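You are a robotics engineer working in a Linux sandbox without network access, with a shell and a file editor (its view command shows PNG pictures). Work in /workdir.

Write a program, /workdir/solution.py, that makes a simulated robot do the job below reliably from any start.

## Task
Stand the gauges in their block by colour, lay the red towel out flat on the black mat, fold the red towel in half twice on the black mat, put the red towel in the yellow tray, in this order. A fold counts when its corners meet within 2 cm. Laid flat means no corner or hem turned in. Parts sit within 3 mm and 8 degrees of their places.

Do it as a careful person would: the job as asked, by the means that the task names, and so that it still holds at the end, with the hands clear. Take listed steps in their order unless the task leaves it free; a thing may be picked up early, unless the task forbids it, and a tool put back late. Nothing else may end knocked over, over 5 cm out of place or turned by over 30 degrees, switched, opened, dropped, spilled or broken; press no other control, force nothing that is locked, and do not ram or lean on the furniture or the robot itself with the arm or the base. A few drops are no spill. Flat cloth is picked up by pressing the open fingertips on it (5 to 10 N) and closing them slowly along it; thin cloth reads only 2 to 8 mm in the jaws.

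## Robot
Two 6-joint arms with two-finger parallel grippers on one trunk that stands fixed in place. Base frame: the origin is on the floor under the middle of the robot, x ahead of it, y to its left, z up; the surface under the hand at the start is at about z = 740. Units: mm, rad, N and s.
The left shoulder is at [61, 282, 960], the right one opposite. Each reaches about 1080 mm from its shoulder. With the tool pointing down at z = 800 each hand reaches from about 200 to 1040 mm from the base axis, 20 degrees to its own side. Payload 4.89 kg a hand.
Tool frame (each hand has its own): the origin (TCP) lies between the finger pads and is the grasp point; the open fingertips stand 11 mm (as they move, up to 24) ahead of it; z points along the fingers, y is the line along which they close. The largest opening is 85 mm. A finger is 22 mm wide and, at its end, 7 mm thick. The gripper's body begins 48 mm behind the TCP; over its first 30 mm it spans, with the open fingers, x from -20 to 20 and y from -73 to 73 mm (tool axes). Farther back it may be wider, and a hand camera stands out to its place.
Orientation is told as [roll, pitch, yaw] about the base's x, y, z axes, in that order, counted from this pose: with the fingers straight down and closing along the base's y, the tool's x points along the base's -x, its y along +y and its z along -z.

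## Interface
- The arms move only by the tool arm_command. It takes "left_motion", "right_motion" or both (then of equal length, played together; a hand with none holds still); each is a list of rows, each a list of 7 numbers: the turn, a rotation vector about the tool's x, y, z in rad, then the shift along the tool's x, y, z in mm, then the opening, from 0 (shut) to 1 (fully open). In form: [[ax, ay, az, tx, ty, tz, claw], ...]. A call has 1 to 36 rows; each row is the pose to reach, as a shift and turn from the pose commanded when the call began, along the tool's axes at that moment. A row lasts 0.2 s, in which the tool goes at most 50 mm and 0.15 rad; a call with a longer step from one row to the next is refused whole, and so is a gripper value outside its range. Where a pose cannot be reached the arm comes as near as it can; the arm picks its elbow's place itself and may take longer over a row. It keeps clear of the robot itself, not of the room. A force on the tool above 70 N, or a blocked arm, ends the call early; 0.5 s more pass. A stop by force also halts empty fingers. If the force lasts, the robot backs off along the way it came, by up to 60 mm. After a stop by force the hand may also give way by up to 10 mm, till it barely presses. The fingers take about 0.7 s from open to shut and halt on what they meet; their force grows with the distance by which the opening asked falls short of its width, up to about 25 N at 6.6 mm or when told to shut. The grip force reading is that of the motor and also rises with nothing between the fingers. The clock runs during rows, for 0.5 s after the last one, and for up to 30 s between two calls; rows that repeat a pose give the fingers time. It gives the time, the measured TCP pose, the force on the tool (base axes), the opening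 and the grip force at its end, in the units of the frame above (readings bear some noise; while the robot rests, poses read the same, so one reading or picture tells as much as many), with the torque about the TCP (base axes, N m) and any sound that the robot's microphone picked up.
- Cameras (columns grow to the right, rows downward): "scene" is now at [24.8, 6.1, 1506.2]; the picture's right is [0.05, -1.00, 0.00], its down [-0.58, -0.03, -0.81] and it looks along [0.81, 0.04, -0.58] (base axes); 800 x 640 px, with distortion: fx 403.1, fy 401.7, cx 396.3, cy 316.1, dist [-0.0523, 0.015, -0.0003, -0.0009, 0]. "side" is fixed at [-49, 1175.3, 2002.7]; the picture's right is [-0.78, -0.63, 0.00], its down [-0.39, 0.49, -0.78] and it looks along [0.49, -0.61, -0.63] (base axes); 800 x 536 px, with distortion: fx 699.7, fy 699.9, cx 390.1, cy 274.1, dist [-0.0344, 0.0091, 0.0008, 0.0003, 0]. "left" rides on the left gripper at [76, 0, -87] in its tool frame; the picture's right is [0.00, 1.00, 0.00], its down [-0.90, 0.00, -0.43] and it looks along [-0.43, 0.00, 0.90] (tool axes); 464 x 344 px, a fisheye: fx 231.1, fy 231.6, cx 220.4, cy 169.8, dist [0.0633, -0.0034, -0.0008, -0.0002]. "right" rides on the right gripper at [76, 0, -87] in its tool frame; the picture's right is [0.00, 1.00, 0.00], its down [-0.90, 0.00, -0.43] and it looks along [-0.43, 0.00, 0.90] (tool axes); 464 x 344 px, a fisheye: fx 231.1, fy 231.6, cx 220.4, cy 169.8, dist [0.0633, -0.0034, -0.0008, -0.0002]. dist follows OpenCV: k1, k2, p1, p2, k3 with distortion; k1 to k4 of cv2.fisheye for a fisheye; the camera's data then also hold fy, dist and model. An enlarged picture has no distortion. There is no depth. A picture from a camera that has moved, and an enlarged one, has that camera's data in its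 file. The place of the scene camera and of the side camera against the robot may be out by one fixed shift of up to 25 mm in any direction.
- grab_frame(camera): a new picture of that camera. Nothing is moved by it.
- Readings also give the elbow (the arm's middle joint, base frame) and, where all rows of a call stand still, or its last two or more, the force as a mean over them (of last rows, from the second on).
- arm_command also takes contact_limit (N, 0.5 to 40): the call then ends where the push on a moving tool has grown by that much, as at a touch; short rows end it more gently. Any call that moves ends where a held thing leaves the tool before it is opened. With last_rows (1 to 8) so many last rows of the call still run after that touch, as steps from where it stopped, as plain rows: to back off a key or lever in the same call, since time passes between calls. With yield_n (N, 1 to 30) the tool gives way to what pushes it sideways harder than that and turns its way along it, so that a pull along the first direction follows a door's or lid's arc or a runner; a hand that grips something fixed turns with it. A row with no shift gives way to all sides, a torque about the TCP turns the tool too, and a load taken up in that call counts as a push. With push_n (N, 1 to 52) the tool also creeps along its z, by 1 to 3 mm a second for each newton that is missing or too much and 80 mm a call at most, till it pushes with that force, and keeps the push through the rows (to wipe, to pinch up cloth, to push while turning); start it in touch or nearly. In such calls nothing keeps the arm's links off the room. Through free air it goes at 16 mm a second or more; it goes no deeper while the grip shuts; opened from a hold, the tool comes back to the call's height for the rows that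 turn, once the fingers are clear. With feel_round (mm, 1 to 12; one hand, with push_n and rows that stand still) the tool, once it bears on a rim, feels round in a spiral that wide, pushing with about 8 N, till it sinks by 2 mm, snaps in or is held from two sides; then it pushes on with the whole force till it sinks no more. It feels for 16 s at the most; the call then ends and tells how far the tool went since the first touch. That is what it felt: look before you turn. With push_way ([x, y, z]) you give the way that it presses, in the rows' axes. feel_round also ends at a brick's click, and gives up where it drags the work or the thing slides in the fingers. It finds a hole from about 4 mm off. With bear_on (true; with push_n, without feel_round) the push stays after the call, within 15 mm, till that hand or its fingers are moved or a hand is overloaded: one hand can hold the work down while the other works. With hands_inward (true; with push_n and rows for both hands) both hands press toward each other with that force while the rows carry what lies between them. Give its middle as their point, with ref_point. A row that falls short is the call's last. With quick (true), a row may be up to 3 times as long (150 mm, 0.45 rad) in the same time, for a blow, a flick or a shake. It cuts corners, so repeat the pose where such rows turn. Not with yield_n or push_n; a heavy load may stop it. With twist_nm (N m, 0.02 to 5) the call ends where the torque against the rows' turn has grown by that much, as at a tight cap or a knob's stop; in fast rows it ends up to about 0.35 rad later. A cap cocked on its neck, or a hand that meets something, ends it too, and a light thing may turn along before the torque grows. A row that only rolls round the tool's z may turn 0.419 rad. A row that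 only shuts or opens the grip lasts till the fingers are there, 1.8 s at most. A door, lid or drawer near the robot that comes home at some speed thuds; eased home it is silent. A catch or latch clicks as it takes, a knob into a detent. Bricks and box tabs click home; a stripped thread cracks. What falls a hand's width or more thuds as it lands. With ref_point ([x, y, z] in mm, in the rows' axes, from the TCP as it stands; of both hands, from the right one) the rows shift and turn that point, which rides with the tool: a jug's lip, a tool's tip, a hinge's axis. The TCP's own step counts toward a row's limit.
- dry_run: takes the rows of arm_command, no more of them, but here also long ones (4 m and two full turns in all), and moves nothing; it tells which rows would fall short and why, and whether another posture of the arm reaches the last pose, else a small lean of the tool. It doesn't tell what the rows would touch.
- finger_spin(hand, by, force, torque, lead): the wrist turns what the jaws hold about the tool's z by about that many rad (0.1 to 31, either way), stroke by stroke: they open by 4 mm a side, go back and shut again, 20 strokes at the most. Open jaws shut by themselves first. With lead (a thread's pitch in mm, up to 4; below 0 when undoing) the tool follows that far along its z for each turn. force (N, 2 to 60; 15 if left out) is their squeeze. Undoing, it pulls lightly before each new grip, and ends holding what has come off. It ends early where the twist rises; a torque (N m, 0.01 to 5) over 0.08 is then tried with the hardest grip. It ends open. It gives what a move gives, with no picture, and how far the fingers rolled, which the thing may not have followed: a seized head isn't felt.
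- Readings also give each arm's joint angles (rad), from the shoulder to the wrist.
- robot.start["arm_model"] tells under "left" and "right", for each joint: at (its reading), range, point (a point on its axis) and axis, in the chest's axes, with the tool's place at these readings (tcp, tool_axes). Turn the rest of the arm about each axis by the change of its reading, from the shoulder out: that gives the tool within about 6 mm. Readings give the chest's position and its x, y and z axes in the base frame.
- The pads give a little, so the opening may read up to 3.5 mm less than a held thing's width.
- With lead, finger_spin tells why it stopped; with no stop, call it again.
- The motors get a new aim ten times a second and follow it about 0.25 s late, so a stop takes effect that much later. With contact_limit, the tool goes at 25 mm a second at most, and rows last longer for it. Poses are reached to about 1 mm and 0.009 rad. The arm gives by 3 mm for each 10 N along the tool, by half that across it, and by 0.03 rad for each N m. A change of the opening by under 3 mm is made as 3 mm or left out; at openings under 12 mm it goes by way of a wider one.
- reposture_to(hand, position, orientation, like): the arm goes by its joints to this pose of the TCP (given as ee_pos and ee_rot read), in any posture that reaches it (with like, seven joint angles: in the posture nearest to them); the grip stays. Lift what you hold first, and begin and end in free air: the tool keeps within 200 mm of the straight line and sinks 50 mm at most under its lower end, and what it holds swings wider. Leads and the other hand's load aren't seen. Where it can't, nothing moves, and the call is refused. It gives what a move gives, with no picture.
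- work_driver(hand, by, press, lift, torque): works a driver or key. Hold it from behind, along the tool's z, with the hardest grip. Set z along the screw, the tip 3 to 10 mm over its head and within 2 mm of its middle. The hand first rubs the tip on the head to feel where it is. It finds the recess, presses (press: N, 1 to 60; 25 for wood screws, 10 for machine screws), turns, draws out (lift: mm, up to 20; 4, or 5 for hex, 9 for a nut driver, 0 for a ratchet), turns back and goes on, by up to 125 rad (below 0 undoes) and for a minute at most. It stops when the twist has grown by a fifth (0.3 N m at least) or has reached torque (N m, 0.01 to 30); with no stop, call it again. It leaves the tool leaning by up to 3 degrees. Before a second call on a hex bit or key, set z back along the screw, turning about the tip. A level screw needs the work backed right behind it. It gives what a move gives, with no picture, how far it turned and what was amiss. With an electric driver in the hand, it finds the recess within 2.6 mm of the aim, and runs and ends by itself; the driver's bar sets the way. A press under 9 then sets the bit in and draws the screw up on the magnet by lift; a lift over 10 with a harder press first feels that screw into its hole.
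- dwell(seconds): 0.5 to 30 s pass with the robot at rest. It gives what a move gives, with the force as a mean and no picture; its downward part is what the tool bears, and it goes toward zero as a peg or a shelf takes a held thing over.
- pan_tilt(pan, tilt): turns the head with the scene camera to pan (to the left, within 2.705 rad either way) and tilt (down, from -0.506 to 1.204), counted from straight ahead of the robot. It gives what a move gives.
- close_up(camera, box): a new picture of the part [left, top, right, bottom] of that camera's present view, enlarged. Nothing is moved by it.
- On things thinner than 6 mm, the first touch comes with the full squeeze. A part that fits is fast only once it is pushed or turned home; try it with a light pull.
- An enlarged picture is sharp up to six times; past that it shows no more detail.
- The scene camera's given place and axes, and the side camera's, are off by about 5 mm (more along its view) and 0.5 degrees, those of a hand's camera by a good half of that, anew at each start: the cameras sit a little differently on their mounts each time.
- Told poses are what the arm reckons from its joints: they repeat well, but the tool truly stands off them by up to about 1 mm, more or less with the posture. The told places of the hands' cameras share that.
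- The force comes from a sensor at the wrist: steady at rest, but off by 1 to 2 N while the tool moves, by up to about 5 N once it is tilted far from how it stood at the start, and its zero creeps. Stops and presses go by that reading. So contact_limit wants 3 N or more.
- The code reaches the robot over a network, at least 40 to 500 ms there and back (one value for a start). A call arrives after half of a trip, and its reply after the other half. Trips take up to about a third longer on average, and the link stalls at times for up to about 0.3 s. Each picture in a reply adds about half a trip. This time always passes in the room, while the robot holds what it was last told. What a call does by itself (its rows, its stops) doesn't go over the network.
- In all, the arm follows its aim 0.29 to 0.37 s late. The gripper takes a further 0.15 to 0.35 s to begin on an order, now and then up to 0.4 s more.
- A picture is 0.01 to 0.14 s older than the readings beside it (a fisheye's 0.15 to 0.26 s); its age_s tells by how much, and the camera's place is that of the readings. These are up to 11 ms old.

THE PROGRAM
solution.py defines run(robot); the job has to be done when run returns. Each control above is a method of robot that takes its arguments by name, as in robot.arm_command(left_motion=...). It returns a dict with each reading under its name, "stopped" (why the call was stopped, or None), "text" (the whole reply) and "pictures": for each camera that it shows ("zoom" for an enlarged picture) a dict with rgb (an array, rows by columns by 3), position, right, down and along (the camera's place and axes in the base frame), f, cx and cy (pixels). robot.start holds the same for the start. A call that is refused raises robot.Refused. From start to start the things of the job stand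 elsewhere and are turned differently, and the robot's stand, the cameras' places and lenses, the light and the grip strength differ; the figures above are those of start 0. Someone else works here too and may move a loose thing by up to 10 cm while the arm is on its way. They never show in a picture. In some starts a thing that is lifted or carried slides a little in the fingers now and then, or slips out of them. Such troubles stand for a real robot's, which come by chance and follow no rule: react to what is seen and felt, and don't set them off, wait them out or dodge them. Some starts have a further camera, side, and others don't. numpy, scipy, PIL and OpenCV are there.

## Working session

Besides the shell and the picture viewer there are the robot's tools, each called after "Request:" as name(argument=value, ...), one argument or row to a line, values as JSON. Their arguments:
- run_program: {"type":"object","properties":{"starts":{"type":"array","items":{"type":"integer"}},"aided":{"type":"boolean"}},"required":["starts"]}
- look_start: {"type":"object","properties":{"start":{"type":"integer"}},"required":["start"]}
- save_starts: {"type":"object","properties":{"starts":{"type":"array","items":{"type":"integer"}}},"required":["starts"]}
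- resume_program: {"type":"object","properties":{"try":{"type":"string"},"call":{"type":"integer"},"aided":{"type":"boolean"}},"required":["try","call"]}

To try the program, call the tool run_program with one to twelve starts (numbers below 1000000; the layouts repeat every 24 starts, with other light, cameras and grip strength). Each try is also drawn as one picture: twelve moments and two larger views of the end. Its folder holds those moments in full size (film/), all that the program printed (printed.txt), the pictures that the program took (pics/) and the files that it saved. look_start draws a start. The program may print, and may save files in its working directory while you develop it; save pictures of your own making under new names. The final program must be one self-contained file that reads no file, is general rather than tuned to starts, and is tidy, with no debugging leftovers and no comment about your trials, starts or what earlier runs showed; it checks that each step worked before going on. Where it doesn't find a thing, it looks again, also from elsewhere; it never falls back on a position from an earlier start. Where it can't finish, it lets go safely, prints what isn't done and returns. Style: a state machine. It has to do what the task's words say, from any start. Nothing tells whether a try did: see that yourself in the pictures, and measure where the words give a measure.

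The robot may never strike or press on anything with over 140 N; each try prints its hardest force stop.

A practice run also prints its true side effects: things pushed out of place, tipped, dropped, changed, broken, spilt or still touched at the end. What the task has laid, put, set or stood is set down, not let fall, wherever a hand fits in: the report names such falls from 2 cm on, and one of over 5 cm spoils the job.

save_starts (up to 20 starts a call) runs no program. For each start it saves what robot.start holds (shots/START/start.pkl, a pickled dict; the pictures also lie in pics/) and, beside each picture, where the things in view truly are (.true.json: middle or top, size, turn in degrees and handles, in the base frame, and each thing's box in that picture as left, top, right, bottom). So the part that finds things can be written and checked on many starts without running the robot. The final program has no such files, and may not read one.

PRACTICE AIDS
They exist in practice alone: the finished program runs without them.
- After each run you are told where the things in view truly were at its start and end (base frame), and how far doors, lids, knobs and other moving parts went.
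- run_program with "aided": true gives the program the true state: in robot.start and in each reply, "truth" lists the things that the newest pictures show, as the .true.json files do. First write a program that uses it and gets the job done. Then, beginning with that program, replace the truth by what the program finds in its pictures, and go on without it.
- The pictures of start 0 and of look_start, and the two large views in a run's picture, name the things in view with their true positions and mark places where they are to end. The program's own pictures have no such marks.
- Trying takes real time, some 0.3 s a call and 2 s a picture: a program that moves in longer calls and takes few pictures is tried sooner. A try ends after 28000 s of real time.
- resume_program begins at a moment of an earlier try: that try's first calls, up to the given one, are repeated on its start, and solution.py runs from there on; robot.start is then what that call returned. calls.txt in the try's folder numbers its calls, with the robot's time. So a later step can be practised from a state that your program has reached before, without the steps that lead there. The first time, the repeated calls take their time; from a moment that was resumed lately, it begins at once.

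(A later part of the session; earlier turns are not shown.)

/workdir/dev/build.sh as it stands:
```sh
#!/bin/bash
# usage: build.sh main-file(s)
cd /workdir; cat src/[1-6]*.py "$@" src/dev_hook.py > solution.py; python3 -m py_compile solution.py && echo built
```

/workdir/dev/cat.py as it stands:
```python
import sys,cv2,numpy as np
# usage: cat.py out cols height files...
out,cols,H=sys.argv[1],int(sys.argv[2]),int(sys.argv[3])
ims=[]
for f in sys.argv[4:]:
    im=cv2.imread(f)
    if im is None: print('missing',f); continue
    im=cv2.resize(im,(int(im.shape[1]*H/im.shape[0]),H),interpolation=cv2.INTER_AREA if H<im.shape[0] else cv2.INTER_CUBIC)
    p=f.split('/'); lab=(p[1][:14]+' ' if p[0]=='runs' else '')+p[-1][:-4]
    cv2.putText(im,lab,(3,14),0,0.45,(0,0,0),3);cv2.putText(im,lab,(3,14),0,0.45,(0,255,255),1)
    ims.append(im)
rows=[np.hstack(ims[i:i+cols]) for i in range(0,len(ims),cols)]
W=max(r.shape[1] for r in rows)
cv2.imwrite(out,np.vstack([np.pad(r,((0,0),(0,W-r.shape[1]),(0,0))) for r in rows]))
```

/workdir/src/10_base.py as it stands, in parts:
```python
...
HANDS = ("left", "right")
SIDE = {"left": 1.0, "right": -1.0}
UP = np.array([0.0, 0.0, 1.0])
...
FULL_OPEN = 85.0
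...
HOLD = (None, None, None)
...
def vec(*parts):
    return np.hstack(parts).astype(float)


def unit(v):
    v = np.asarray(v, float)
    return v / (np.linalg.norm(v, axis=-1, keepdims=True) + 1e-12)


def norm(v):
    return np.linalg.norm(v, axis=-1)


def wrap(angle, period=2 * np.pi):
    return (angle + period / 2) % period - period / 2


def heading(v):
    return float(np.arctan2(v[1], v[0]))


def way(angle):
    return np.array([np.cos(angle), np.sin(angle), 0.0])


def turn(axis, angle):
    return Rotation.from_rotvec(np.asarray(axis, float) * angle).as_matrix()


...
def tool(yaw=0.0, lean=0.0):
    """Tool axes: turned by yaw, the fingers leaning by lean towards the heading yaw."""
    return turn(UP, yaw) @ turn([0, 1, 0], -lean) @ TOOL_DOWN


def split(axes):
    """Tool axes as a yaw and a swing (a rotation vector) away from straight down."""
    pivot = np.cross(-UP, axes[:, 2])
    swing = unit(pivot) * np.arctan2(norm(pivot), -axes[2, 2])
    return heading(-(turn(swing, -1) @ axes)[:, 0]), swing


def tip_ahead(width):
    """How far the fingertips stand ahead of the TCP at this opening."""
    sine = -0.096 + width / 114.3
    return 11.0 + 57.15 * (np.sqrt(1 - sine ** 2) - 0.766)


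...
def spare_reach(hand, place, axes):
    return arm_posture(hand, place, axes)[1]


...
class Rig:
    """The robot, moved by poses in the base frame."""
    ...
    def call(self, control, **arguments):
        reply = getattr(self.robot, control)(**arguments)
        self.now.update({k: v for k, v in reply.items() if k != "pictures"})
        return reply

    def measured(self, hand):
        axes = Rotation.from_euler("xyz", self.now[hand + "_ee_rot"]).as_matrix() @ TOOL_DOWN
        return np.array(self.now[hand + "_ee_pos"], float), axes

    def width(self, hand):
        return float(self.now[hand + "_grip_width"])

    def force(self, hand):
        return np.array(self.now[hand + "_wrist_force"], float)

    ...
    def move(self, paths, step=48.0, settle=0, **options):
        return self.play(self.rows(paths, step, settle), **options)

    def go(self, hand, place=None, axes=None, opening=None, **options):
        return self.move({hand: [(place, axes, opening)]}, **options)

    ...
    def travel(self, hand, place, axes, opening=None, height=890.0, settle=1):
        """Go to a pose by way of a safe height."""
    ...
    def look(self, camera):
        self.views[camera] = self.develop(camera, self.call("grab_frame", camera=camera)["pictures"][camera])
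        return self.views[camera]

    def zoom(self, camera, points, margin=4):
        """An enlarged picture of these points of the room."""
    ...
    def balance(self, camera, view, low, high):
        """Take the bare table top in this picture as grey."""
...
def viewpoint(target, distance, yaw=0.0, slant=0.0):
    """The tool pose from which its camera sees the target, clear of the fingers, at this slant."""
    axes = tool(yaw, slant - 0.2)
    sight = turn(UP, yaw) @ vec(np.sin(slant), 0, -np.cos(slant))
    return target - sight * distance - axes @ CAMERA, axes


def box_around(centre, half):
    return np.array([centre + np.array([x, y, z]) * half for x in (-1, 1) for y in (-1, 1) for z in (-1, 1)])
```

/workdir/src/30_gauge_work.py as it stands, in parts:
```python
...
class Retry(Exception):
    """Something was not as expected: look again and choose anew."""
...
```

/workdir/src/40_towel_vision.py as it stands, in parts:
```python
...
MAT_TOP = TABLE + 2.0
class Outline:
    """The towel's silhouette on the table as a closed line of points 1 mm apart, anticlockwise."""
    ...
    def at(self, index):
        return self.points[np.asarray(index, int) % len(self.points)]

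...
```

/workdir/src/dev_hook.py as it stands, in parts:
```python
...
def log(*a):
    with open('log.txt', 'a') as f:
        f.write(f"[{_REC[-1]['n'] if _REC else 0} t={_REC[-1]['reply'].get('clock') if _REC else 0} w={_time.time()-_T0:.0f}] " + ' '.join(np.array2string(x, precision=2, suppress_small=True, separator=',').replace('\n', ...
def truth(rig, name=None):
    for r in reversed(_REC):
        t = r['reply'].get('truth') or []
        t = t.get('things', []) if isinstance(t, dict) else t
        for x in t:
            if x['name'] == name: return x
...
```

Request:
resume_program(
  try="007_start12",
  call=30,
  aided=true,
)

```text
start 12: the program ran to its end; ended at 164 s after 44 calls; force stops 0; side effects: none; picture: runs/008_start12/film.png
truly, at the start (base frame, mm): red pin gauge middle [720.0, 352.0, 750.0], turned -171.0 degrees; orange pin gauge middle [835.0, 232.0, 770.0], turned -93.0 degrees; yellow pin gauge middle [740.0, 226.0, 770.0], turned 31.0 degrees; green pin gauge middle [889.0, 414.0, 770.0], turned 106.0 degrees; blue pin gauge middle [641.0, 282.0, 770.0], turned 36.0 degrees; black pin gauge middle [844.0, 316.0, 770.0], turned -160.0 degrees; red towel middle [731.0, -421.0, 760.0], its own corners [[736.0, -445.0, 741.0], [773.0, -498.0, 754.0], [716.0, -472.0, 770.0], [645.0, -348.0, 741.0]], 22% lying open; black mat top [850.0, -20.0, 742.0], turned -90.0 degrees; towel tray top [1034.0, -405.0, 744.0], turned -86.0 degrees
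truly, at the end (base frame, mm): red pin gauge middle [720.0, 352.0, 750.0], turned -171.0 degrees; orange pin gauge middle [835.0, 232.0, 770.0], turned -93.0 degrees; yellow pin gauge middle [740.0, 226.0, 770.0], turned 31.0 degrees; green pin gauge middle [889.0, 414.0, 770.0], turned 106.0 degrees; blue pin gauge middle [641.0, 282.0, 770.0], turned 36.0 degrees; black pin gauge middle [844.0, 316.0, 770.0], turned -160.0 degrees; red towel middle [808.0, -26.0, 745.0], its own corners [[922.0, 129.0, 754.0], [665.0, 73.0, 743.0], [649.0, -160.0, 743.0], [954.0, -146.0, 743.0]], 81% lying open; black mat top [850.0, -20.0, 742.0], turned -90.0 degrees; towel tray top [1034.0, -405.0, 744.0], turned -86.0 degrees; grey drip stand middle [780.0, 320.0, 752.0], turned -90.0 degrees
Traceback (most recent call last):
  File "solution.py", line 1221, in run
    _run(_Spy(robot))
    ~~~~^^^^^^^^^^^^^
  File "solution.py", line 1176, in run
    o=Outline(v,(590,my-250),(1080,my+240))
  File "solution.py", line 1082, in __init__
    raise Retry("the towel is not in sight")
<run_path>.Retry: the towel is not in sight
```

```bash
cd /workdir; cut -c1-330 runs/008_start12/log.txt | head -20; ls runs/008_start12/pics/*.png;  python3 dev/cat.py /tmp/a.png 4 400 $(ls runs/008_start12/pics/*zoom.png | tail -7)
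```

```text
[5 t=None w=291] TEST perp 15 36 [668.  ,-90.14,743.  ] [(array([960., 142., 743.]), np.float64(2.01), [290, 230]), (array([ 675., -185.,  743.]), np.float64(0.51), [250, 320]), (array([665., 141., 743.]), np.float64(0.31), [320, 290]), (array([ 965., -160.,  743.]), np.float64(2.05), [110, 120])]
[9 t=104.8 w=329] pinched right L [ 771., -17.,1074.] 85.30 [-0.9, 0.2,-0.3] R [683.,-91.,778.] 2.70 [-0.4,-0.2,-0.2] [[934, 132, 755], [664, 136, 743], [658, -182, 750], [961, -140, 743]] 0.86 None
[10 t=106.3 w=334] up L [ 771., -18.,1074.] 85.30 [-0.8, 0.2, 0. ] R [694.,-90.,823.] 2.70 [-0.3, 0.3,-0.3] [[932, 131, 754], [660, 119, 743], [658, -165, 772], [960, -143, 743]] 0.81 None
[18 t=None w=364] released L [ 771., -17.,1077.] 85.30 [-0.6,-0.8,-0.5] R [ 601.,-400., 950.] 35.70 [-0.7,-0.1,-0.1] [[927, 127, 754], [660, 119, 743], [650, -159, 743], [954, -146, 743]] 0.82 None
[18 t=None w=364] TEST perp 25 36 [670.96, 40.34,743.  ] [(array([952., 132., 743.]), np.float64(1.06), [210, 260]), (array([661., 118., 743.]), np.float64(0.49), [140, 170]), (array([ 948., -174.,  743.]), np.float64(2.45), [30, 240]), (array([ 651., -158.,  743.]), np.float64(1.55), [80, 120]), (array([663., -29., 743.]), np.f
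[22 t=135.8 w=425] pinched right L [ 771., -17.,1076.] 85.30 [-0.5,-0.3,-0.6] R [695., 34.,780.] 2.70 [ 0.1, 0.6,-0.5] [[925, 128, 753], [657, 101, 743], [649, -160, 743], [954, -146, 743]] 0.82 None
[23 t=137.3 w=431] up L [ 771., -17.,1076.] 85.30 [-0.7, 0. ,-0.5] R [705., 34.,826.] 2.70 [ 0. , 0.5,-0.2] [[925, 128, 753], [683, 61, 746], [649, -160, 743], [954, -146, 743]] 0.77 None
[31 t=None w=466] released L [ 771., -17.,1076.] 85.30 [-0.9,-0.2,-0.3] R [685., 34.,857.] 36.40 [-0.5, 0.4,-0.6] [[922, 129, 754], [665, 73, 743], [649, -160, 743], [954, -146, 743]] 0.81 None
[31 t=None w=466] TEST perp 15 50 [732.19,-89.73,743.  ] [(array([945.,  78., 743.]), np.float64(4.42), [200, 200]), (array([ 653., -131.,  743.]), np.float64(4.19), [30, 40]), (array([ 652., -159.,  743.]), np.float64(4.09), [90, 30]), (array([ 949., -175.,  743.]), np.float64(2.37), [30, 240]), (array([ 950., -143.,  743.]), n
[35 t=153.1 w=475] pinched right L [ 771., -17.,1076.] 85.30 [-0.5,-0.5,-0.5] R [710.,-18.,851.] 0.00 [-0.3, 0.3,-0.1] [[922, 129, 754], [665, 73, 743], [649, -160, 743], [954, -146, 743]] 0.81 None
[36 t=154.0 w=476] up L [ 771., -17.,1076.] 85.30 [-0.6,-0.7,-0.3] R [710.,-18.,851.] 0.00 [0. ,0.4,0.1] [[922, 129, 754], [665, 73, 743], [649, -160, 743], [954, -146, 743]] 0.81 None
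[44 t=None w=492] released L [ 771., -17.,1076.] 85.30 [-1. ,-0.4,-0.3] R [700.,-17.,856.] 50.00 [-0.4, 0.3, 0.2] [[922, 129, 754], [665, 73, 743], [649, -160, 743], [954, -146, 743]] 0.81 None
[44 t=None w=492] Traceback (most recent call last):
  File "solution.py", line 1221, in run
    _run(_Spy(robot))
    ~~~~^^^^^^^^^^^^^
  File "solution.py", line 1176, in run
    o=Outline(v,(590,my-250),(1080,my+240))
  File "solution.py", line 1082, in __init__
    raise Retry("the towel is not in sight")
runs/008_start12/pics/041_zoom.png
runs/008_start12/pics/042_scene.png
runs/008_start12/pics/043_left.png
runs/008_start12/pics/044_right.png
runs/008_start12/pics/046_zoom.png
runs/008_start12/pics/054_zoom.png
runs/008_start12/pics/062_zoom.png
runs/008_start12/pics/070_zoom.png
runs/008_start12/pics/078_zoom.png
runs/008_start12/pics/085_zoom.png
runs/008_start12/pics/093_zoom.png
```

View /tmp/a.png

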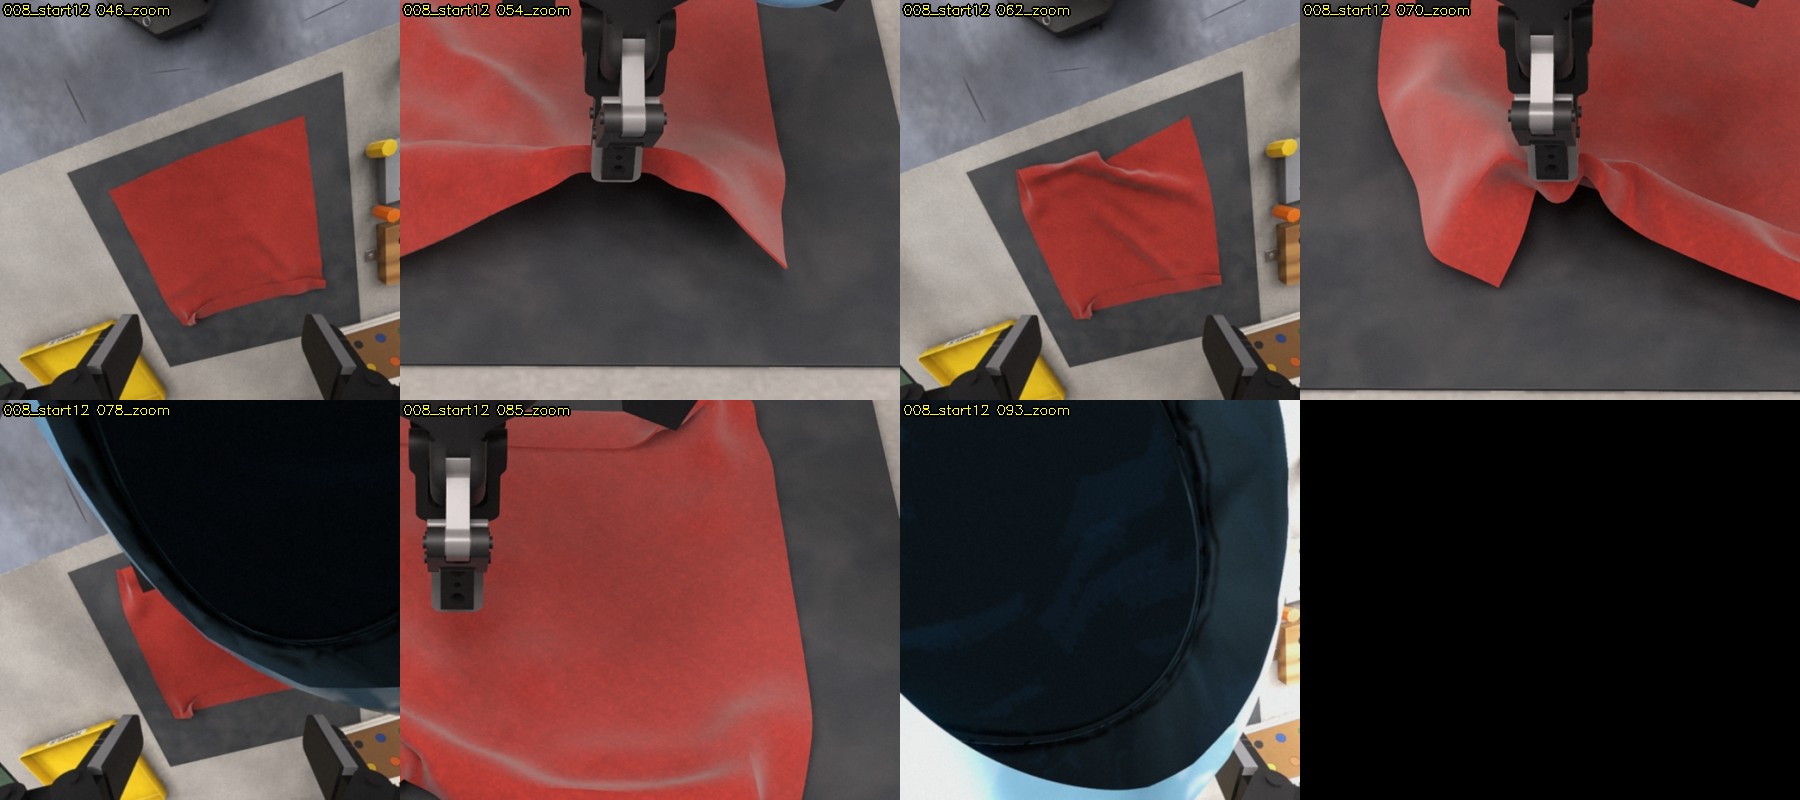

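```bash
cd /workdir
cat > src/50_towel_work.py <<'E'


# ---------------------------------------------------------------- working with the towel

MAT_HALF = 220.0
TOWEL_SIDE = 330.0
AHEAD = way(0.0)
LEFT = way(np.pi / 2)


def fingertips_at(hand, spot, yaw, opening=0.0, level=False, least=0.0):
    """The most upright pose that reaches a spot with the fingertips; level keeps both tips equally high."""
    outwards = unit(vec(spot[:2] - (60, 420 * SIDE[hand]), 0))
    towards = way(yaw) * np.sign(way(yaw) @ outwards) if level else outwards
    for lean in np.arange(least, 1.3, 0.04):
        axes = turn(np.cross(towards, UP), lean) @ tool(yaw)
        place = spot - axes[:, 2] * tip_ahead(opening) + UP * 11 * abs(axes[2, 0])
        if spare_reach(hand, place, axes) > 10:
            return place, axes
    raise Retry("a part of the towel is out of reach")


class TowelWork:
    """Spreads the towel on the mat, folds it twice and lays it in the tray."""

    def __init__(self, rig):
        self.rig = rig
        self.mat = None
        self.yaw = dict.fromkeys(HANDS, 0.0)

    # -- looking

    def park(self, *hands):
        rig = self.rig
        paths = {}
        for hand in hands:
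            place = vec(560, self.mat[1] + SIDE[hand] * 480, 960)
            here = rig.aim[hand][0]
            if norm(here - place) > 10:
                paths[hand] = [(vec(here[:2], max(here[2], 900)), None, None), (place, tool(), None)]
        if paths:
            rig.move(paths)

    def watch(self, hand, centre, half, distance):
        """The towel's outline as a hand's camera sees it from above."""
        yaw = 0.5 * heading(centre - (60, 420 * SIDE[hand], 0))
        for slant in np.arange(0.05, 0.9, 0.05):
            place, axes = viewpoint(centre, distance, yaw, slant)
            if spare_reach(hand, place, axes) > 8:
                break
        self.rig.travel(hand, place, axes, FULL_OPEN, settle=2)
        view = self.rig.zoom(hand, box_around(centre, vec(half, 0)))
        high = np.minimum(centre[:2] + half + 40, (1100, self.mat[1] + 250))
        outline = Outline(view, np.maximum(centre[:2] - half - 40, (540, -900)), high)
        log('outline', round(outline.area / TOWEL_SIDE ** 2, 3), [(c.place[:2].round().tolist(), round(float(c.flaw), 1), c.runs) for c in outline.corners()][:6], tnote())
        return outline

    def watch_mat(self):
        self.park("right")
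        return self.watch("left", self.mat - AHEAD * 30, np.array([205, 225]), 450)

    # -- handling

    def holds(self, hand):
        return self.rig.width(hand) > 0.5

    def move_tips(self, routes, step=30.0, settle=0, **options):
        """Move the closed fingertips of each hand through spots, at the yaw that is set for it."""
        paths = {hand: [(*fingertips_at(hand, spot, self.yaw[hand]), None) for spot in spots]
                 for hand, spots in routes.items()}
        reply = self.rig.move(paths, step, settle, **options)
        if not all(self.holds(hand) for hand in routes):
            raise Retry("the towel has slipped from the fingers")
        return reply

    def tips(self, hand):
        place, axes = self.rig.measured(hand)
        return place + axes[:, 2] * tip_ahead(0) - UP * 11 * abs(axes[2, 0])

    def pinch(self, hand, spot, line, opening, swing=0.0):
        """Press the open fingertips on the cloth and close them along a line; swing is the turn to follow."""
        rig = self.rig
        bearing = heading(spot - (60, 420 * SIDE[hand], 0))
        yaw = bearing - swing / 2 + wrap(heading(line) + np.pi / 2 - bearing + swing / 2, np.pi)
        place, axes = fingertips_at(hand, spot, yaw, opening, level=True)
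        rig.travel(hand, place + UP * 12, axes, opening, height=850.0)
        rig.go(hand, place - UP * 6, step=5, contact_limit=3.5)
        closing = [(None, None, opening * share) for share in vec(1, 1, np.linspace(1, 0, 9)[1:], 0, 0, 0)]
        rig.move({hand: closing}, push_n=7, push_way=(axes.T @ -UP).tolist())
        rig.aim[hand] = (rig.measured(hand)[0], axes)
        rig.go(hand, rig.aim[hand][0] + UP * 15, step=10, settle=1)
        self.yaw[hand] = yaw
        log('pinch', hand, spot, 'open', opening, 'lean', norm(split(axes)[1]), 'w', rig.width(hand), tnote())
        return self.holds(hand)

    def pinch_corner(self, hand, corner, swing=0.0, sizes=((20, 36),)):
        for inset, opening in sizes:
            if self.pinch(hand, corner.place + corner.inward * inset, corner.inward, opening, swing):
                return inset + opening / 2
        raise Retry("the fingers did not catch the towel's corner")

    def let_go(self, outwards):
        """Open the fingers just above the table and draw them off the cloth, each hand its own way."""
        rig = self.rig
        rig.move({hand: [(*fingertips_at(hand, vec(self.tips(hand)[:2], MAT_TOP + 6), self.yaw[hand]), None)]
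                  for hand in outwards}, step=20)
        rig.move({hand: [(None, None, 40.0)] + [HOLD] * 4 + [(rig.aim[hand][0] + out * 30, None, None),
                                                             (rig.aim[hand][0] + out * 40 + UP * 60, None, None)]
                  for hand, out in outwards.items()}, step=12)

    def trail(self, outline):
        """Hang the towel from its best corner and draw it over the mat, so that its far corner trails."""
        corner = min(outline.corners(), key=lambda c: c.flaw)
        self.park("left")
        self.pinch_corner("right", corner)
        y = self.mat[1]
        self.yaw["right"] = 0.0
        self.move_tips({"right": [vec(self.tips("right")[:2], 1180), vec(720, y + 110, 1180)]}, 40, 3)
        self.move_tips({"right": [vec(730, y + 20, 1055), vec(740, y - 130, 895), vec(750, y - 320, 770)]}, 25, 2)
        return corner.flaw < 1.5

    def take_far_hem(self):
        """With the left hand, pinch a hem some way from the trailing corner."""
        held = self.tips("right")
        outline = self.watch("left", vec(held[:2] + (0, 290), MAT_TOP), np.array([170, 190]), 400)
        reach = norm(outline.points - held)
        tail, options = reach.argmax(), []
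        for sense in (1, -1):
            steps = np.arange(50, 150, 5)
            index = tail + sense * steps
            along = unit(outline.at(index + 15) - outline.at(index - 15))
            crossing = norm(np.cross(along, unit(outline.at(index) - held)))
            good = np.cumprod(crossing > 0.45).sum()
            k = max(good - 4, 0)
            options.append((good + crossing[k], outline.at(index[k]), np.cross(UP, along[k])))
        _, point, inward = max(options, key=lambda o: o[0])
        if not self.pinch("left", point + inward * 17, inward, 40):
            raise Retry("the fingers did not catch the towel's hem")
        return norm(point - held) - 25

    def sweep(self, span, centre, course, step=25.0):
        """Carry the held edge, span wide, along a course of (x, z)."""
        self.move_tips({hand: [vec(x, centre + SIDE[hand] * span / 2, z) for x, z in course] for hand in HANDS},
                       step, 2)

    def raise_edge(self, span, centre, x, z, turns=(0.0, 0.0)):
        """Lift both hands and bring them side by side."""
        self.move_tips({hand: [vec(self.tips(hand)[:2], 880)] for hand in HANDS})
        for hand, angle in zip(HANDS, turns):
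            self.yaw[hand] += angle
        self.sweep(span, centre, [(x, z)], 35)

    def open_out(self):
        """From one corner in the right hand, get the next corner into the left."""
        span, centre = self.take_far_hem(), self.mat[1] - 90
        self.raise_edge(span, centre, 640, 1060)
        self.sweep(span, centre, [(640, 1020), (760, 920), (900, 810), (950, 775)])
        self.let_go({"left": LEFT})
        held = self.tips("right")
        outline = self.watch("left", vec(780, centre + 20, MAT_TOP), np.array([170, 190]), 400)
        corner = min(outline.corners(), key=lambda c: c.flaw + abs(norm(c.place - held) - TOWEL_SIDE + 25) / 25)
        self.pinch_corner("left", corner)
        self.raise_edge(220, self.mat[1], 640, 1095)
        span = self.stretch(220, self.mat[1], 640, 1095)
        self.sweep(span, self.mat[1], [(615, 1095), (625, 1040), (740, 945), (880, 820), (960, 765), (975, 755)])
        self.let_go({hand: AHEAD for hand in HANDS})

    def stretch(self, span, centre, x, z):
        """Draw the hands apart until the held edge is taut; returns how far apart they are."""
        self.move_tips({hand: [vec(x, centre + SIDE[hand] * 165, z)] for hand in HANDS}, 3, contact_limit=3)
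        span = self.tips("left")[1] - self.tips("right")[1]
        log('stretched', span, self.rig.force('left'), self.rig.force('right'), self.rig.width('left'), self.rig.width('right'), tnote())
        return span - 5

    def best_hem(self, outline):
        """Two corners with a hem between them, as (left, right), or None."""
        corners, pairs = outline.corners(), []
        for a in corners:
            for b in corners:
                length = norm(b.place - a.place)
                along = (b.place - a.place) / max(length, 1)
                if length > 200:
                    flaw = (max(a.flaw, b.flaw) + abs(length - TOWEL_SIDE + 5) / 30
                            + (norm(a.sides[0] - along) + norm(b.sides[1] + along)) / 0.7)
                    pairs.append((flaw, sorted((a, b), key=lambda c: -c.place[1])))
        flaw, pair = min(pairs, key=lambda p: p[0], default=(9, None))
        log('best hem', float(flaw))
        return pair if flaw < 2.6 else None

    def take_hem(self, pair, body, sizes):
        """Pinch both corners of a hem; returns the turns of the hands that have the towel lie towards body."""
        turns, depth = [], 0.0
        for hand, corner, other in zip(HANDS, pair, pair[::-1]):
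            hem, side = sorted(corner.sides, key=lambda s: -s @ (other.place - corner.place))
            turns.append(wrap(heading(-SIDE[hand] * LEFT - body) - heading(hem - side)))
            depth += self.pinch_corner(hand, corner, turns[-1], sizes)
        return turns, norm(pair[0].place - pair[1].place) - depth / np.sqrt(2)

    def lay_out(self, pair, size, style):
        """Hang the towel from a hem and draw it onto the mat towards the robot."""
        rig, y = self.rig, self.mat[1]
        self.park("left")
        turns, span = self.take_hem(pair, AHEAD, [size])
        self.raise_edge(span, y, 900, 1095, turns)
        log('hanging', span, rig.force('left'), rig.force('right'), tnote())
        rig.zoom('scene', box_around(vec(900, y, 930), np.array([0, 220, 200])))
        near = self.mat[0] - MAT_HALF + 25 + (size[0] + size[1] / 2) / np.sqrt(2)
        self.sweep(span, y, [(1020, 1095), (1010, 1040), (900, 945), (770, 825), (near + 25, 765), (near, 752)])
        log('laid', tnote())
        out = {hand: unit(SIDE[hand] * LEFT - AHEAD) for hand in HANDS}
        if style == 0:
            self.let_go(out)
        elif style == 1:
            rig.move({h: [(rig.aim[h][0] + UP * 12, None, None), (None, None, 60.0)] + [HOLD] * 4
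                      + [(rig.aim[h][0] + UP * 70 + out[h] * 20, None, None)] for h in HANDS}, step=12)
        else:
            for h in HANDS:
                place, axes = rig.aim[h]
                lean = turn(np.cross(-out[h], UP), 0.9) @ axes
                tip = self.tips(h)
                out[h] = [(tip + UP * 3 - lean[:, 2] * 24, lean, None),
                          (tip + UP * 11 - lean[:, 2] * 24, lean, 22.0), HOLD, HOLD, HOLD, HOLD,
                          (tip + UP * 14 + out[h] * 45 - lean[:, 2] * 24, lean, None),
                          (tip + UP * 80 + out[h] * 45 - lean[:, 2] * 24, axes, None)]
            rig.move(out, step=10)
        log('released', tnote())
E
cat >> src/dev_hook.py <<'E'
def tnote():
    t = truth(None, 'red towel')
    return f"| {np.array(t['own_corners']).astype(int).tolist()} {t['lies_open']}".replace(', ', ',') if t else ''
E
cat > src/x6.py <<'E'
def run(robot):
    rig=Rig(robot); w=TowelWork(rig); w.mat=np.array(truth(rig,'black mat')['top'],float); my=w.mat[1]
    key=int(sum(truth(rig,'red pin gauge')['centre']))
    w.park(*HANDS); rig.call('pan_tilt',pan=0.0,tilt=0.66); rig.look('scene')
    for h in HANDS: rig.balance(h,rig.views[h],(600,-700),(1050,700))
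    def anywhere():
        w.park('left'); c=np.array(truth(rig,'red towel')['centre']); return w.watch('right',vec(c[:2],MAT_TOP),np.array([190,220]),420)
    o=anywhere(); n=0
    for i in range(8):
        try:
            pair=w.best_hem(o)
            if pair:
                size=[(8,24),(12,32),(20,36)][(key+n)%3]; style=(key//3+n)%3; n+=1
                log('VARIANT',size,style); w.lay_out(pair,size,style); o=w.watch_mat()
                if n==3: break
            elif w.trail(o): w.open_out(); o=w.watch_mat()
            else: w.let_go({'right':-LEFT}); o=anywhere()
        except Retry as e:
            log('RETRY',e)
            held={h:-AHEAD for h in HANDS if w.holds(h) and rig.width(h)<12}
            if held: w.let_go(held)
            o=anywhere()
E
dev/build.sh src/x6.py
```

```text
built
```

Request:
run_program(
  starts=[0,1,2,3,5,8,13,14],
  aided=true,
)

```text
start 0: the program ran to its end; ended at 171 s after 66 calls; force stops 0; side effects: none; picture: runs/009_start0/film.png
truly, at the start (base frame, mm): red pin gauge middle [699.0, 373.0, 751.0], turned -89.0 degrees; orange pin gauge middle [831.0, 287.0, 751.0], turned 4.0 degrees; yellow pin gauge middle [700.0, 322.0, 770.0], turned -101.0 degrees; green pin gauge middle [691.0, 480.0, 770.0], turned 111.0 degrees; blue pin gauge middle [637.0, 313.0, 770.0], turned -44.0 degrees; black pin gauge middle [809.0, 382.0, 774.0], turned -92.0 degrees; red towel middle [695.0, -354.0, 760.0], its own corners [[702.0, -393.0, 743.0], [715.0, -438.0, 763.0], [728.0, -441.0, 770.0], [660.0, -225.0, 741.0]], 26% lying open; black mat top [850.0, 30.0, 742.0], turned -90.0 degrees; towel tray top [999.0, -385.0, 744.0], turned -90.0 degrees; grey drip stand middle [782.0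, 383.0, 752.0], turned -92.0 degrees; yellow tray middle [999.0, -385.0, 755.0], turned -90.0 degrees
truly, at the end (base frame, mm): red pin gauge middle [699.0, 373.0, 751.0], turned -89.0 degrees; orange pin gauge middle [831.0, 287.0, 751.0], turned 4.0 degrees; yellow pin gauge middle [700.0, 322.0, 770.0], turned -101.0 degrees; green pin gauge middle [691.0, 480.0, 770.0], turned 111.0 degrees; blue pin gauge middle [637.0, 313.0, 770.0], turned -44.0 degrees; black pin gauge middle [809.0, 382.0, 774.0], turned -92.0 degrees; red towel middle [877.0, 8.0, 746.0], its own corners [[797.0, -177.0, 743.0], [699.0, 113.0, 743.0], [947.0, 166.0, 745.0], [982.0, -104.0, 744.0]], 78% lying open; black mat top [850.0, 30.0, 742.0], turned -90.0 degrees; towel tray top [999.0, -385.0, 744.0], turned -90.0 degrees; grey drip stand middle [782.0, 383.0, 752.0], turned -92.0 degrees

start 1: the program ran to its end; ended at 489 s after 162 calls; force stops 0; side effects: none; picture: runs/009_start1/film.png
truly, at the start (base frame, mm): red pin gauge middle [679.0, 311.0, 750.0], turned 57.0 degrees; orange pin gauge middle [760.0, 227.0, 770.0], turned -8.0 degrees; yellow pin gauge middle [680.0, 235.0, 770.0], turned -94.0 degrees; green pin gauge middle [792.0, 433.0, 770.0], turned -177.0 degrees; blue pin gauge middle [802.0, 470.0, 770.0], turned -1.0 degrees; black pin gauge middle [850.0, 340.0, 767.0], turned -28.0 degrees; red towel middle [732.0, -362.0, 758.0], its own corners [[721.0, -381.0, 741.0], [746.0, -447.0, 758.0], [783.0, -449.0, 744.0], [714.0, -268.0, 741.0]], 23% lying open; black mat top [850.0, -20.0, 742.0], turned -90.0 degrees; towel tray top [1087.0, -376.0, 744.0], turned -88.0 degrees; grey drip stand middle [780.0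, 320.0, 752.0], turned -90.0 degrees
truly, at the end (base frame, mm): red pin gauge middle [679.0, 311.0, 750.0], turned 57.0 degrees; orange pin gauge middle [760.0, 227.0, 770.0], turned -8.0 degrees; yellow pin gauge middle [680.0, 235.0, 770.0], turned -94.0 degrees; green pin gauge middle [792.0, 433.0, 770.0], turned -177.0 degrees; blue pin gauge middle [802.0, 470.0, 770.0], turned -1.0 degrees; black pin gauge middle [850.0, 340.0, 767.0], turned -28.0 degrees; red towel middle [920.0, 14.0, 746.0], its own corners [[1009.0, -192.0, 743.0], [748.0, -29.0, 743.0], [860.0, 209.0, 741.0], [874.0, 61.0, 743.0]], 67% lying open; black mat top [850.0, -20.0, 742.0], turned -90.0 degrees; towel tray top [1087.0, -376.0, 744.0], turned -88.0 degrees; yellow tray middle [1087.0, -376.0, 755.0], turned -88.0 degrees; leaflet middle [1166.0, 311.0, 873.0], turned -89.0 degrees; grey drip stand middle [780.0, 320.0, 752.0], turned -90.0 degrees

start 2: the program ran to its end; ended at 474 s after 164 calls; force stops 0; side effects: none; picture: runs/009_start2/film.png
truly, at the start (base frame, mm): red pin gauge middle [686.0, 348.0, 750.0], turned -44.0 degrees; orange pin gauge middle [807.0, 320.0, 774.0], turned -90.0 degrees; yellow pin gauge middle [757.0, 279.0, 770.0], turned 15.0 degrees; green pin gauge middle [681.0, 460.0, 770.0], turned -6.0 degrees; blue pin gauge middle [682.0, 415.0, 770.0], turned -71.0 degrees; black pin gauge middle [847.0, 391.0, 770.0], turned -146.0 degrees; red towel middle [748.0, -345.0, 761.0], its own corners [[740.0, -364.0, 741.0], [728.0, -433.0, 759.0], [718.0, -407.0, 773.0], [702.0, -234.0, 741.0]], 23% lying open; black mat top [850.0, 30.0, 742.0], turned -90.0 degrees; towel tray top [1053.0, -366.0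, 744.0], turned -70.0 degrees; grey drip stand middle [780.0, 370.0, 752.0], turned -90.0 degrees
truly, at the end (base frame, mm): red pin gauge middle [686.0, 348.0, 750.0], turned -44.0 degrees; orange pin gauge middle [807.0, 320.0, 774.0], turned -90.0 degrees; yellow pin gauge middle [757.0, 279.0, 770.0], turned 15.0 degrees; green pin gauge middle [681.0, 460.0, 770.0], turned -6.0 degrees; blue pin gauge middle [682.0, 415.0, 770.0], turned -71.0 degrees; black pin gauge middle [847.0, 391.0, 770.0], turned -146.0 degrees; red towel middle [835.0, 46.0, 744.0], its own corners [[686.0, 214.0, 743.0], [971.0, 173.0, 756.0], [993.0, -105.0, 762.0], [681.0, -102.0, 743.0]], 93% lying open; black mat top [850.0, 30.0, 742.0], turned -90.0 degrees; towel tray top [1053.0, -366.0, 744.0], turned -70.0 degrees; yellow tray middle [1053.0, -366.0, 755.0], turned -70.0 degrees; grey drip stand middle [780.0, 370.0, 752.0], turned -90.0 degrees

start 3: the program ran to its end; ended at 328 s after 106 calls; force stops 0; side effects: none; picture: runs/009_start3/film.png
truly, at the start (base frame, mm): red pin gauge middle [753.0, 470.0, 774.0], turned -90.0 degrees; orange pin gauge middle [821.0, 352.0, 752.0], turned -179.0 degrees; yellow pin gauge middle [676.0, 418.0, 770.0], turned 39.0 degrees; green pin gauge middle [732.0, 562.0, 770.0], turned 15.0 degrees; blue pin gauge middle [743.0, 612.0, 770.0], turned 159.0 degrees; black pin gauge middle [851.0, 530.0, 770.0], turned 60.0 degrees; red towel middle [720.0, -260.0, 763.0], its own corners [[699.0, -278.0, 741.0], [706.0, -336.0, 759.0], [710.0, -346.0, 751.0], [692.0, -154.0, 741.0]], 22% lying open; black mat top [850.0, 130.0, 742.0], turned -90.0 degrees; towel tray top [1079.0, -261.0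, 744.0], turned -59.0 degrees; grey drip stand middle [780.0, 470.0, 752.0], turned -90.0 degrees
truly, at the end (base frame, mm): red pin gauge middle [753.0, 470.0, 774.0], turned -90.0 degrees; orange pin gauge middle [821.0, 352.0, 752.0], turned -179.0 degrees; yellow pin gauge middle [676.0, 418.0, 770.0], turned 39.0 degrees; green pin gauge middle [732.0, 562.0, 770.0], turned 15.0 degrees; blue pin gauge middle [743.0, 612.0, 770.0], turned 159.0 degrees; black pin gauge middle [851.0, 530.0, 770.0], turned 60.0 degrees; red towel middle [890.0, 57.0, 747.0], its own corners [[925.0, -60.0, 776.0], [713.0, 55.0, 759.0], [937.0, 269.0, 743.0], [870.0, 103.0, 743.0]], 65% lying open; black mat top [850.0, 130.0, 742.0], turned -90.0 degrees; towel tray top [1079.0, -261.0, 744.0], turned -59.0 degrees; grey drip stand middle [780.0, 470.0, 752.0], turned -90.0 degrees

start 5: the program ran to its end; ended at 168 s after 56 calls; force stops 0; side effects: none; picture: runs/009_start5/film.png
truly, at the start (base frame, mm): red pin gauge middle [668.0, 370.0, 750.0], turned -73.0 degrees; orange pin gauge middle [832.0, 219.0, 770.0], turned 59.0 degrees; yellow pin gauge middle [712.0, 274.0, 770.0], turned 71.0 degrees; green pin gauge middle [833.0, 441.0, 770.0], turned -51.0 degrees; blue pin gauge middle [639.0, 425.0, 770.0], turned -133.0 degrees; black pin gauge middle [807.0, 320.0, 774.0], turned -90.0 degrees; red towel middle [724.0, -401.0, 760.0], its own corners [[721.0, -420.0, 741.0], [760.0, -488.0, 754.0], [755.0, -486.0, 775.0], [663.0, -297.0, 741.0]], 24% lying open; black mat top [850.0, -20.0, 742.0], turned -90.0 degrees; towel tray top [1055.0, -417.0, 744.0], turned -98.0 degrees; grey drip stand middle [780.0, 320.0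, 752.0], turned -90.0 degrees
truly, at the end (base frame, mm): red pin gauge middle [668.0, 370.0, 750.0], turned -73.0 degrees; orange pin gauge middle [832.0, 219.0, 770.0], turned 59.0 degrees; yellow pin gauge middle [712.0, 274.0, 770.0], turned 71.0 degrees; green pin gauge middle [833.0, 441.0, 770.0], turned -51.0 degrees; blue pin gauge middle [639.0, 425.0, 770.0], turned -133.0 degrees; black pin gauge middle [807.0, 320.0, 774.0], turned -90.0 degrees; red towel middle [830.0, -13.0, 745.0], its own corners [[983.0, 156.0, 745.0], [681.0, 108.0, 763.0], [673.0, -139.0, 758.0], [985.0, -172.0, 743.0]], 92% lying open; black mat top [850.0, -20.0, 742.0], turned -90.0 degrees; towel tray top [1055.0, -417.0, 744.0], turned -98.0 degrees

start 8: the program ran to its end; ended at 311 s after 101 calls; force stops 0; side effects: none; picture: runs/009_start8/film.png
truly, at the start (base frame, mm): red pin gauge middle [698.0, 376.0, 751.0], turned -87.0 degrees; orange pin gauge middle [846.0, 281.0, 770.0], turned -179.0 degrees; yellow pin gauge middle [696.0, 302.0, 751.0], turned -93.0 degrees; green pin gauge middle [922.0, 532.0, 770.0], turned -134.0 degrees; blue pin gauge middle [762.0, 490.0, 770.0], turned 135.0 degrees; black pin gauge middle [853.0, 356.0, 770.0], turned 96.0 degrees; red towel middle [717.0, -348.0, 760.0], its own corners [[722.0, -379.0, 745.0], [724.0, -434.0, 754.0], [715.0, -435.0, 756.0], [690.0, -228.0, 741.0]], 22% lying open; black mat top [850.0, 30.0, 742.0], turned -90.0 degrees; towel tray top [1060.0, -366.0, 744.0], turned -105.0 degrees; grey drip stand middle [780.0, 370.0, 752.0], turned -90.0 degrees
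truly, at the end (base frame, mm): red pin gauge middle [698.0, 376.0, 751.0], turned -87.0 degrees; orange pin gauge middle [846.0, 281.0, 770.0], turned -179.0 degrees; yellow pin gauge middle [696.0, 302.0, 751.0], turned -93.0 degrees; green pin gauge middle [922.0, 532.0, 770.0], turned -134.0 degrees; blue pin gauge middle [762.0, 490.0, 770.0], turned 135.0 degrees; black pin gauge middle [853.0, 356.0, 770.0], turned 96.0 degrees; red towel middle [747.0, -150.0, 750.0], its own corners [[759.0, -6.0, 755.0], [778.0, -121.0, 751.0], [731.0, -267.0, 744.0], [667.0, -25.0, 743.0]], 41% lying open; black mat top [850.0, 30.0, 742.0], turned -90.0 degrees; towel tray top [1060.0, -366.0, 744.0], turned -105.0 degrees; grey drip stand middle [780.0, 370.0, 752.0], turned -90.0 degrees

start 13: the program ran to its end; ended at 264 s after 91 calls; force stops 0; side effects: none; picture: runs/009_start13/film.png
truly, at the start (base frame, mm): red pin gauge middle [665.0, 309.0, 750.0], turned -160.0 degrees; orange pin gauge middle [807.0, 270.0, 774.0], turned -90.0 degrees; yellow pin gauge middle [822.0, 217.0, 770.0], turned -104.0 degrees; green pin gauge middle [871.0, 444.0, 770.0], turned 13.0 degrees; blue pin gauge middle [699.0, 385.0, 751.0], turned -87.0 degrees; black pin gauge middle [851.0, 347.0, 770.0], turned -146.0 degrees; red towel middle [751.0, -390.0, 759.0], its own corners [[748.0, -426.0, 741.0], [770.0, -482.0, 761.0], [744.0, -448.0, 767.0], [736.0, -293.0, 741.0]], 24% lying open; black mat top [850.0, -20.0, 742.0], turned -90.0 degrees; towel tray top [1049.0, -409.0, 744.0], turned -83.0 degrees
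truly, at the end (base frame, mm): red pin gauge middle [665.0, 309.0, 750.0], turned -160.0 degrees; orange pin gauge middle [807.0, 270.0, 774.0], turned -90.0 degrees; yellow pin gauge middle [822.0, 217.0, 770.0], turned -104.0 degrees; green pin gauge middle [871.0, 444.0, 770.0], turned 13.0 degrees; blue pin gauge middle [699.0, 385.0, 751.0], turned -87.0 degrees; black pin gauge middle [851.0, 347.0, 770.0], turned -146.0 degrees; red towel middle [708.0, -133.0, 753.0], its own corners [[748.0, -352.0, 759.0], [715.0, -61.0, 787.0], [614.0, 44.0, 755.0], [766.0, -78.0, 763.0]], 38% lying open; black mat top [850.0, -20.0, 742.0], turned -90.0 degrees; towel tray top [1049.0, -409.0, 744.0], turned -83.0 degrees; grey drip stand middle [780.0, 320.0, 752.0], turned -90.0 degrees

start 14: the program ran to its end; ended at 213 s after 73 calls; force stops 0; side effects: none; picture: runs/009_start14/film.png
truly, at the start (base frame, mm): red pin gauge middle [717.0, 318.0, 750.0], turned -177.0 degrees; orange pin gauge middle [807.0, 220.0, 774.0], turned -90.0 degrees; yellow pin gauge middle [670.0, 206.0, 770.0], turned -164.0 degrees; green pin gauge middle [848.0, 299.0, 770.0], turned -2.0 degrees; blue pin gauge middle [670.0, 351.0, 770.0], turned -129.0 degrees; black pin gauge middle [847.0, 239.0, 770.0], turned 3.0 degrees; red towel middle [739.0, -459.0, 759.0], its own corners [[736.0, -489.0, 741.0], [766.0, -545.0, 762.0], [738.0, -514.0, 766.0], [676.0, -359.0, 741.0]], 24% lying open; black mat top [850.0, -70.0, 742.0], turned -90.0 degrees; towel tray top [1039.0, -463.0, 744.0], turned -86.0 degrees
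truly, at the end (base frame, mm): red pin gauge middle [717.0, 318.0, 750.0], turned -177.0 degrees; orange pin gauge middle [807.0, 220.0, 774.0], turned -90.0 degrees; yellow pin gauge middle [670.0, 206.0, 770.0], turned -164.0 degrees; green pin gauge middle [848.0, 299.0, 770.0], turned -2.0 degrees; blue pin gauge middle [670.0, 351.0, 770.0], turned -129.0 degrees; black pin gauge middle [847.0, 239.0, 770.0], turned 3.0 degrees; red towel middle [847.0, -89.0, 744.0], its own corners [[990.0, 86.0, 749.0], [677.0, 48.0, 743.0], [709.0, -261.0, 756.0], [962.0, -186.0, 763.0]], 95% lying open; black mat top [850.0, -70.0, 742.0], turned -90.0 degrees; towel tray top [1039.0, -463.0, 744.0], turned -86.0 degrees; grey drip stand middle [780.0, 270.0, 752.0], turned -90.0 degrees
```

```bash
cd /workdir; cat > dev/tl.sh <<'E'
#!/bin/bash
# brief towel log
for d in "$@"; do echo "== $d"; grep -vE "outline" runs/$d/log.txt | sed -E 's/^\[([0-9]+) [^]]*\]/\1/; s/\| \[\[.*\]\]//; s/ +/ /g; s/\.[0-9]*,/,/g; s/,743\. \]/]/; s/the fingers did not catch the towel.s/NOCATCH/; s/the towel has slipped from the fingers/SLIP/' | cut -c1-90 | tr '\n' ';'; echo; done
E
chmod +x dev/tl.sh; dev/tl.sh 009_start{0,5,14,2,8}
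```

```text
== 009_start0
5 best hem 6.01;9 pinch right [ 672,-239, 743. ] open 36 lean 0.00 w 2.80 0.27;17 pinch left [701, 35] open 40 lean 0.00 w 2.50 0.53;28 pinch left [754,-79] open 36 lean 0.00 w 1.60 0.54;31 stretched 276.20 [ 0,-1,-0.3] [0,1,0. ] 1.60 3.10 0.12;37 best hem 4.92;38 RETRY a part of the towel is out of reach;41 best hem 4.69;42 RETRY a part of the towel is out of reach;45 best hem 4.92;45 RETRY a part of the towel is out of reach;47 best hem 0.98;47 VARIANT (20, 36) 1;51 pinch left [710,113] open 36 lean 0.00 w 2.80 0.78;55 pinch right [ 813,-166, 743. ] open 36 lean 0.00 w 0.00 0.78;55 RETRY NOCATCH corner;60 best hem 4.61;60 RETRY a part of the towel is out of reach;62 best hem 4.61;62 RETRY a part of the towel is out of reach;64 best hem 4.64;64 RETRY a part of the towel is out of reach;
== 009_start5
5 best hem 7.65;9 pinch right [ 694.7 ,-289, 743. ] open 36 lean 0.00 w 3.20 0.23;15 best hem 2.19;15 VARIANT (8, 24) 2;19 pinch left [899,-48] open 24 lean 0.24 w 0.00 0.48;19 RETRY NOCATCH corner;22 best hem 1.92;22 VARIANT (12, 32) 0;26 pinch left [898,-50] open 32 lean 0.24 w 2.10 0.48;30 pinch right [ 769,-344, 743. ] open 32 lean 0.00 w 2.10 0.48;32 hanging 298.19 [ 0. ,-1,-1.3] [ 1,-0, 0. ] 0.13;34 laid 0.56;36 released 0.57;39 best hem 2.51;39 VARIANT (20, 36) 1;44 pinch left [788,134] open 36 lean 0.00 w 2.10 0.58;48 pinch right [ 876.6 ,-110, 743. ] open 36 lean 0.00 w 2.30 0.57;50 hanging 233.14 [ 0,-1,-0.4] [ 1. ,-1, 0.2] 0.18;52 laid 0.91;53 released 0.92;
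== 009_start14
5 best hem 12.26;9 pinch right [ 689,-370, 743. ] open 36 lean 0.00 w 2.50 0.24;17 pinch left [ 808,-108, 743. ] open 40 lean 0.04 w 2.50 0.49;28 pinch left [ 695,-205, 743. ] open 36 lean 0.00 w 2.00 0.79;31 stretched 282.86 [ 0,-0, 0.1] [-0, 1,-0.2] 2.50 2.50 0.16;37 best hem 3.44;42 pinch right [ 722,-257, 743. ] open 36 lean 0.00 w 0.00 0.94;42 RETRY NOCATCH corner;45 best hem 1.88;45 VARIANT (8, 24) 1;50 pinch left [686, 47] open 24 lean 0.00 w 1.70 0.95;54 pinch right [ 719,-263, 743. ] open 24 lean 0.00 w 0.00 0.96;54 RETRY NOCATCH corner;59 best hem 2.75;63 pinch right [ 718,-250, 743. ] open 36 lean 0.00 w 0.00 0.95;63 RETRY NOCATCH corner;65 best hem 3.37;65 RETRY a part of the towel is out of reach;67 best hem 3.18;67 RETRY a part of the towel is out of reach;69 best hem 3.27;69 RETRY a part of the towel is out of reach;71 best hem 2.79;71 RETRY a part of the towel is out of reach;
== 009_start2
5 best hem 10.07;9 pinch right [ 778,-243, 743. ] open 36 lean 0.00 w 2.70 0.22;17 pinch left [838,-16] open 40 lean 0.00 w 2.70 0.39;28 pinch left [915,119] open 36 lean 0.00 w 2.40 0.43;31 stretched 332.90 [ 0,-0,-0.3] [-0, 1,-0.4] 2.40 2.70 0.33;37 best hem 3.76;38 RETRY a part of the towel is out of reach;41 best hem 5.35;46 pinch right [815,-42] open 36 lean 0.00 w 2.40 0.44;54 pinch left [657, 14] open 40 lean 0.00 w 2.70 0.39;65 pinch left [766,-26.6 ] open 36 lean 0.00 w 2.40 0.45;68 stretched 284.22 [ 0, 0,-0.5] [-0, 0,-0.7] 2.40 2.00 0.13;74 best hem 4.89;75 RETRY a part of the towel is out of reach;78 best hem 5.72;83 pinch right [797, 2.5 ] open 36 lean 0.00 w 2.00 0.58;91 pinch left [ 819,-101, 743. ] open 40 lean 0.04 w 3.70 0.31;102 pinch left [721, 0] open 36 lean 0.00 w 2.40 0.59;105 stretched 297.89 [ 0,-2,-1.1] [-0, 3,-0.5] 2.40 2.00 0.29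;111 best hem 4.96;116 pinch right [949.9 ,-28] open 36 lean 0.24 w 2.00 0.43;123 best hem 6.51;128 pinch right [684,-52] open 36 lean 0.00 w 2.00 0.27;136 pinch left [668, 26] open 40 lean 0.00 w 3.70 0.32;147 pinch left [697,-85] open 36 lean 0.00 w 2.40 0.74;150 stretched 273.65 [ 0,-1,-0.6] [-0, 2, 0.1] 2.40 2.00 0.09;156 best hem 2.57;156 VARIANT (20, 36) 0;161 pinch left [771,193] open 36 lean 0.00 w 0.00 0.93;161 RETRY NOCATCH corner;
== 009_start8
5 best hem 7.96;9 pinch right [ 698,-247, 743. ] open 36 lean 0.00 w 2.80 0.21;17 pinch left [807, 13.4 ] open 40 lean 0.00 w 9.50 0.5;28 pinch left [699,-83] open 36 lean 0.00 w 2.00 0.68;31 stretched 281.79 [ 0,-2,-0.3] [0. ,2. ,0.5] 2.00 2.80 0.15;37 best hem 5.45;38 RETRY a part of the towel is out of reach;41 best hem 3.94;46 pinch right [ 804,-143, 743. ] open 36 lean 0.00 w 0.00 0.88;46 RETRY NOCATCH corner;48 best hem 1.72;48 VARIANT (12, 32) 2;52 pinch left [965,178] open 32 lean 0.12 w 2.00 0.86;56 pinch right [ 980,-131, 743. ] open 32 lean 0.24 w 2.50 0.87;58 hanging 287.70 [-1,-0,-0.5] [-0, 0, 1.1] 0.15;60 laid 0.8;61 released 0.81;64 best hem 4.70;69 pinch right [ 677,-114, 743. ] open 36 lean 0.00 w 2.80 0.82;75 best hem 3.60;79 pinch right [819,-38] open 36 lean 0.00 w 2.00 0.5;85 best hem 4.87;89 pinch right [ 749,-277, 743. ] open 36 lean 0.00 w 3.50 0.4;95 best hem 3.81;99 pinch right [818,-27] open 36 lean 0.00 w 0.00 0.41;99 RETRY NOCATCH corner;
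```

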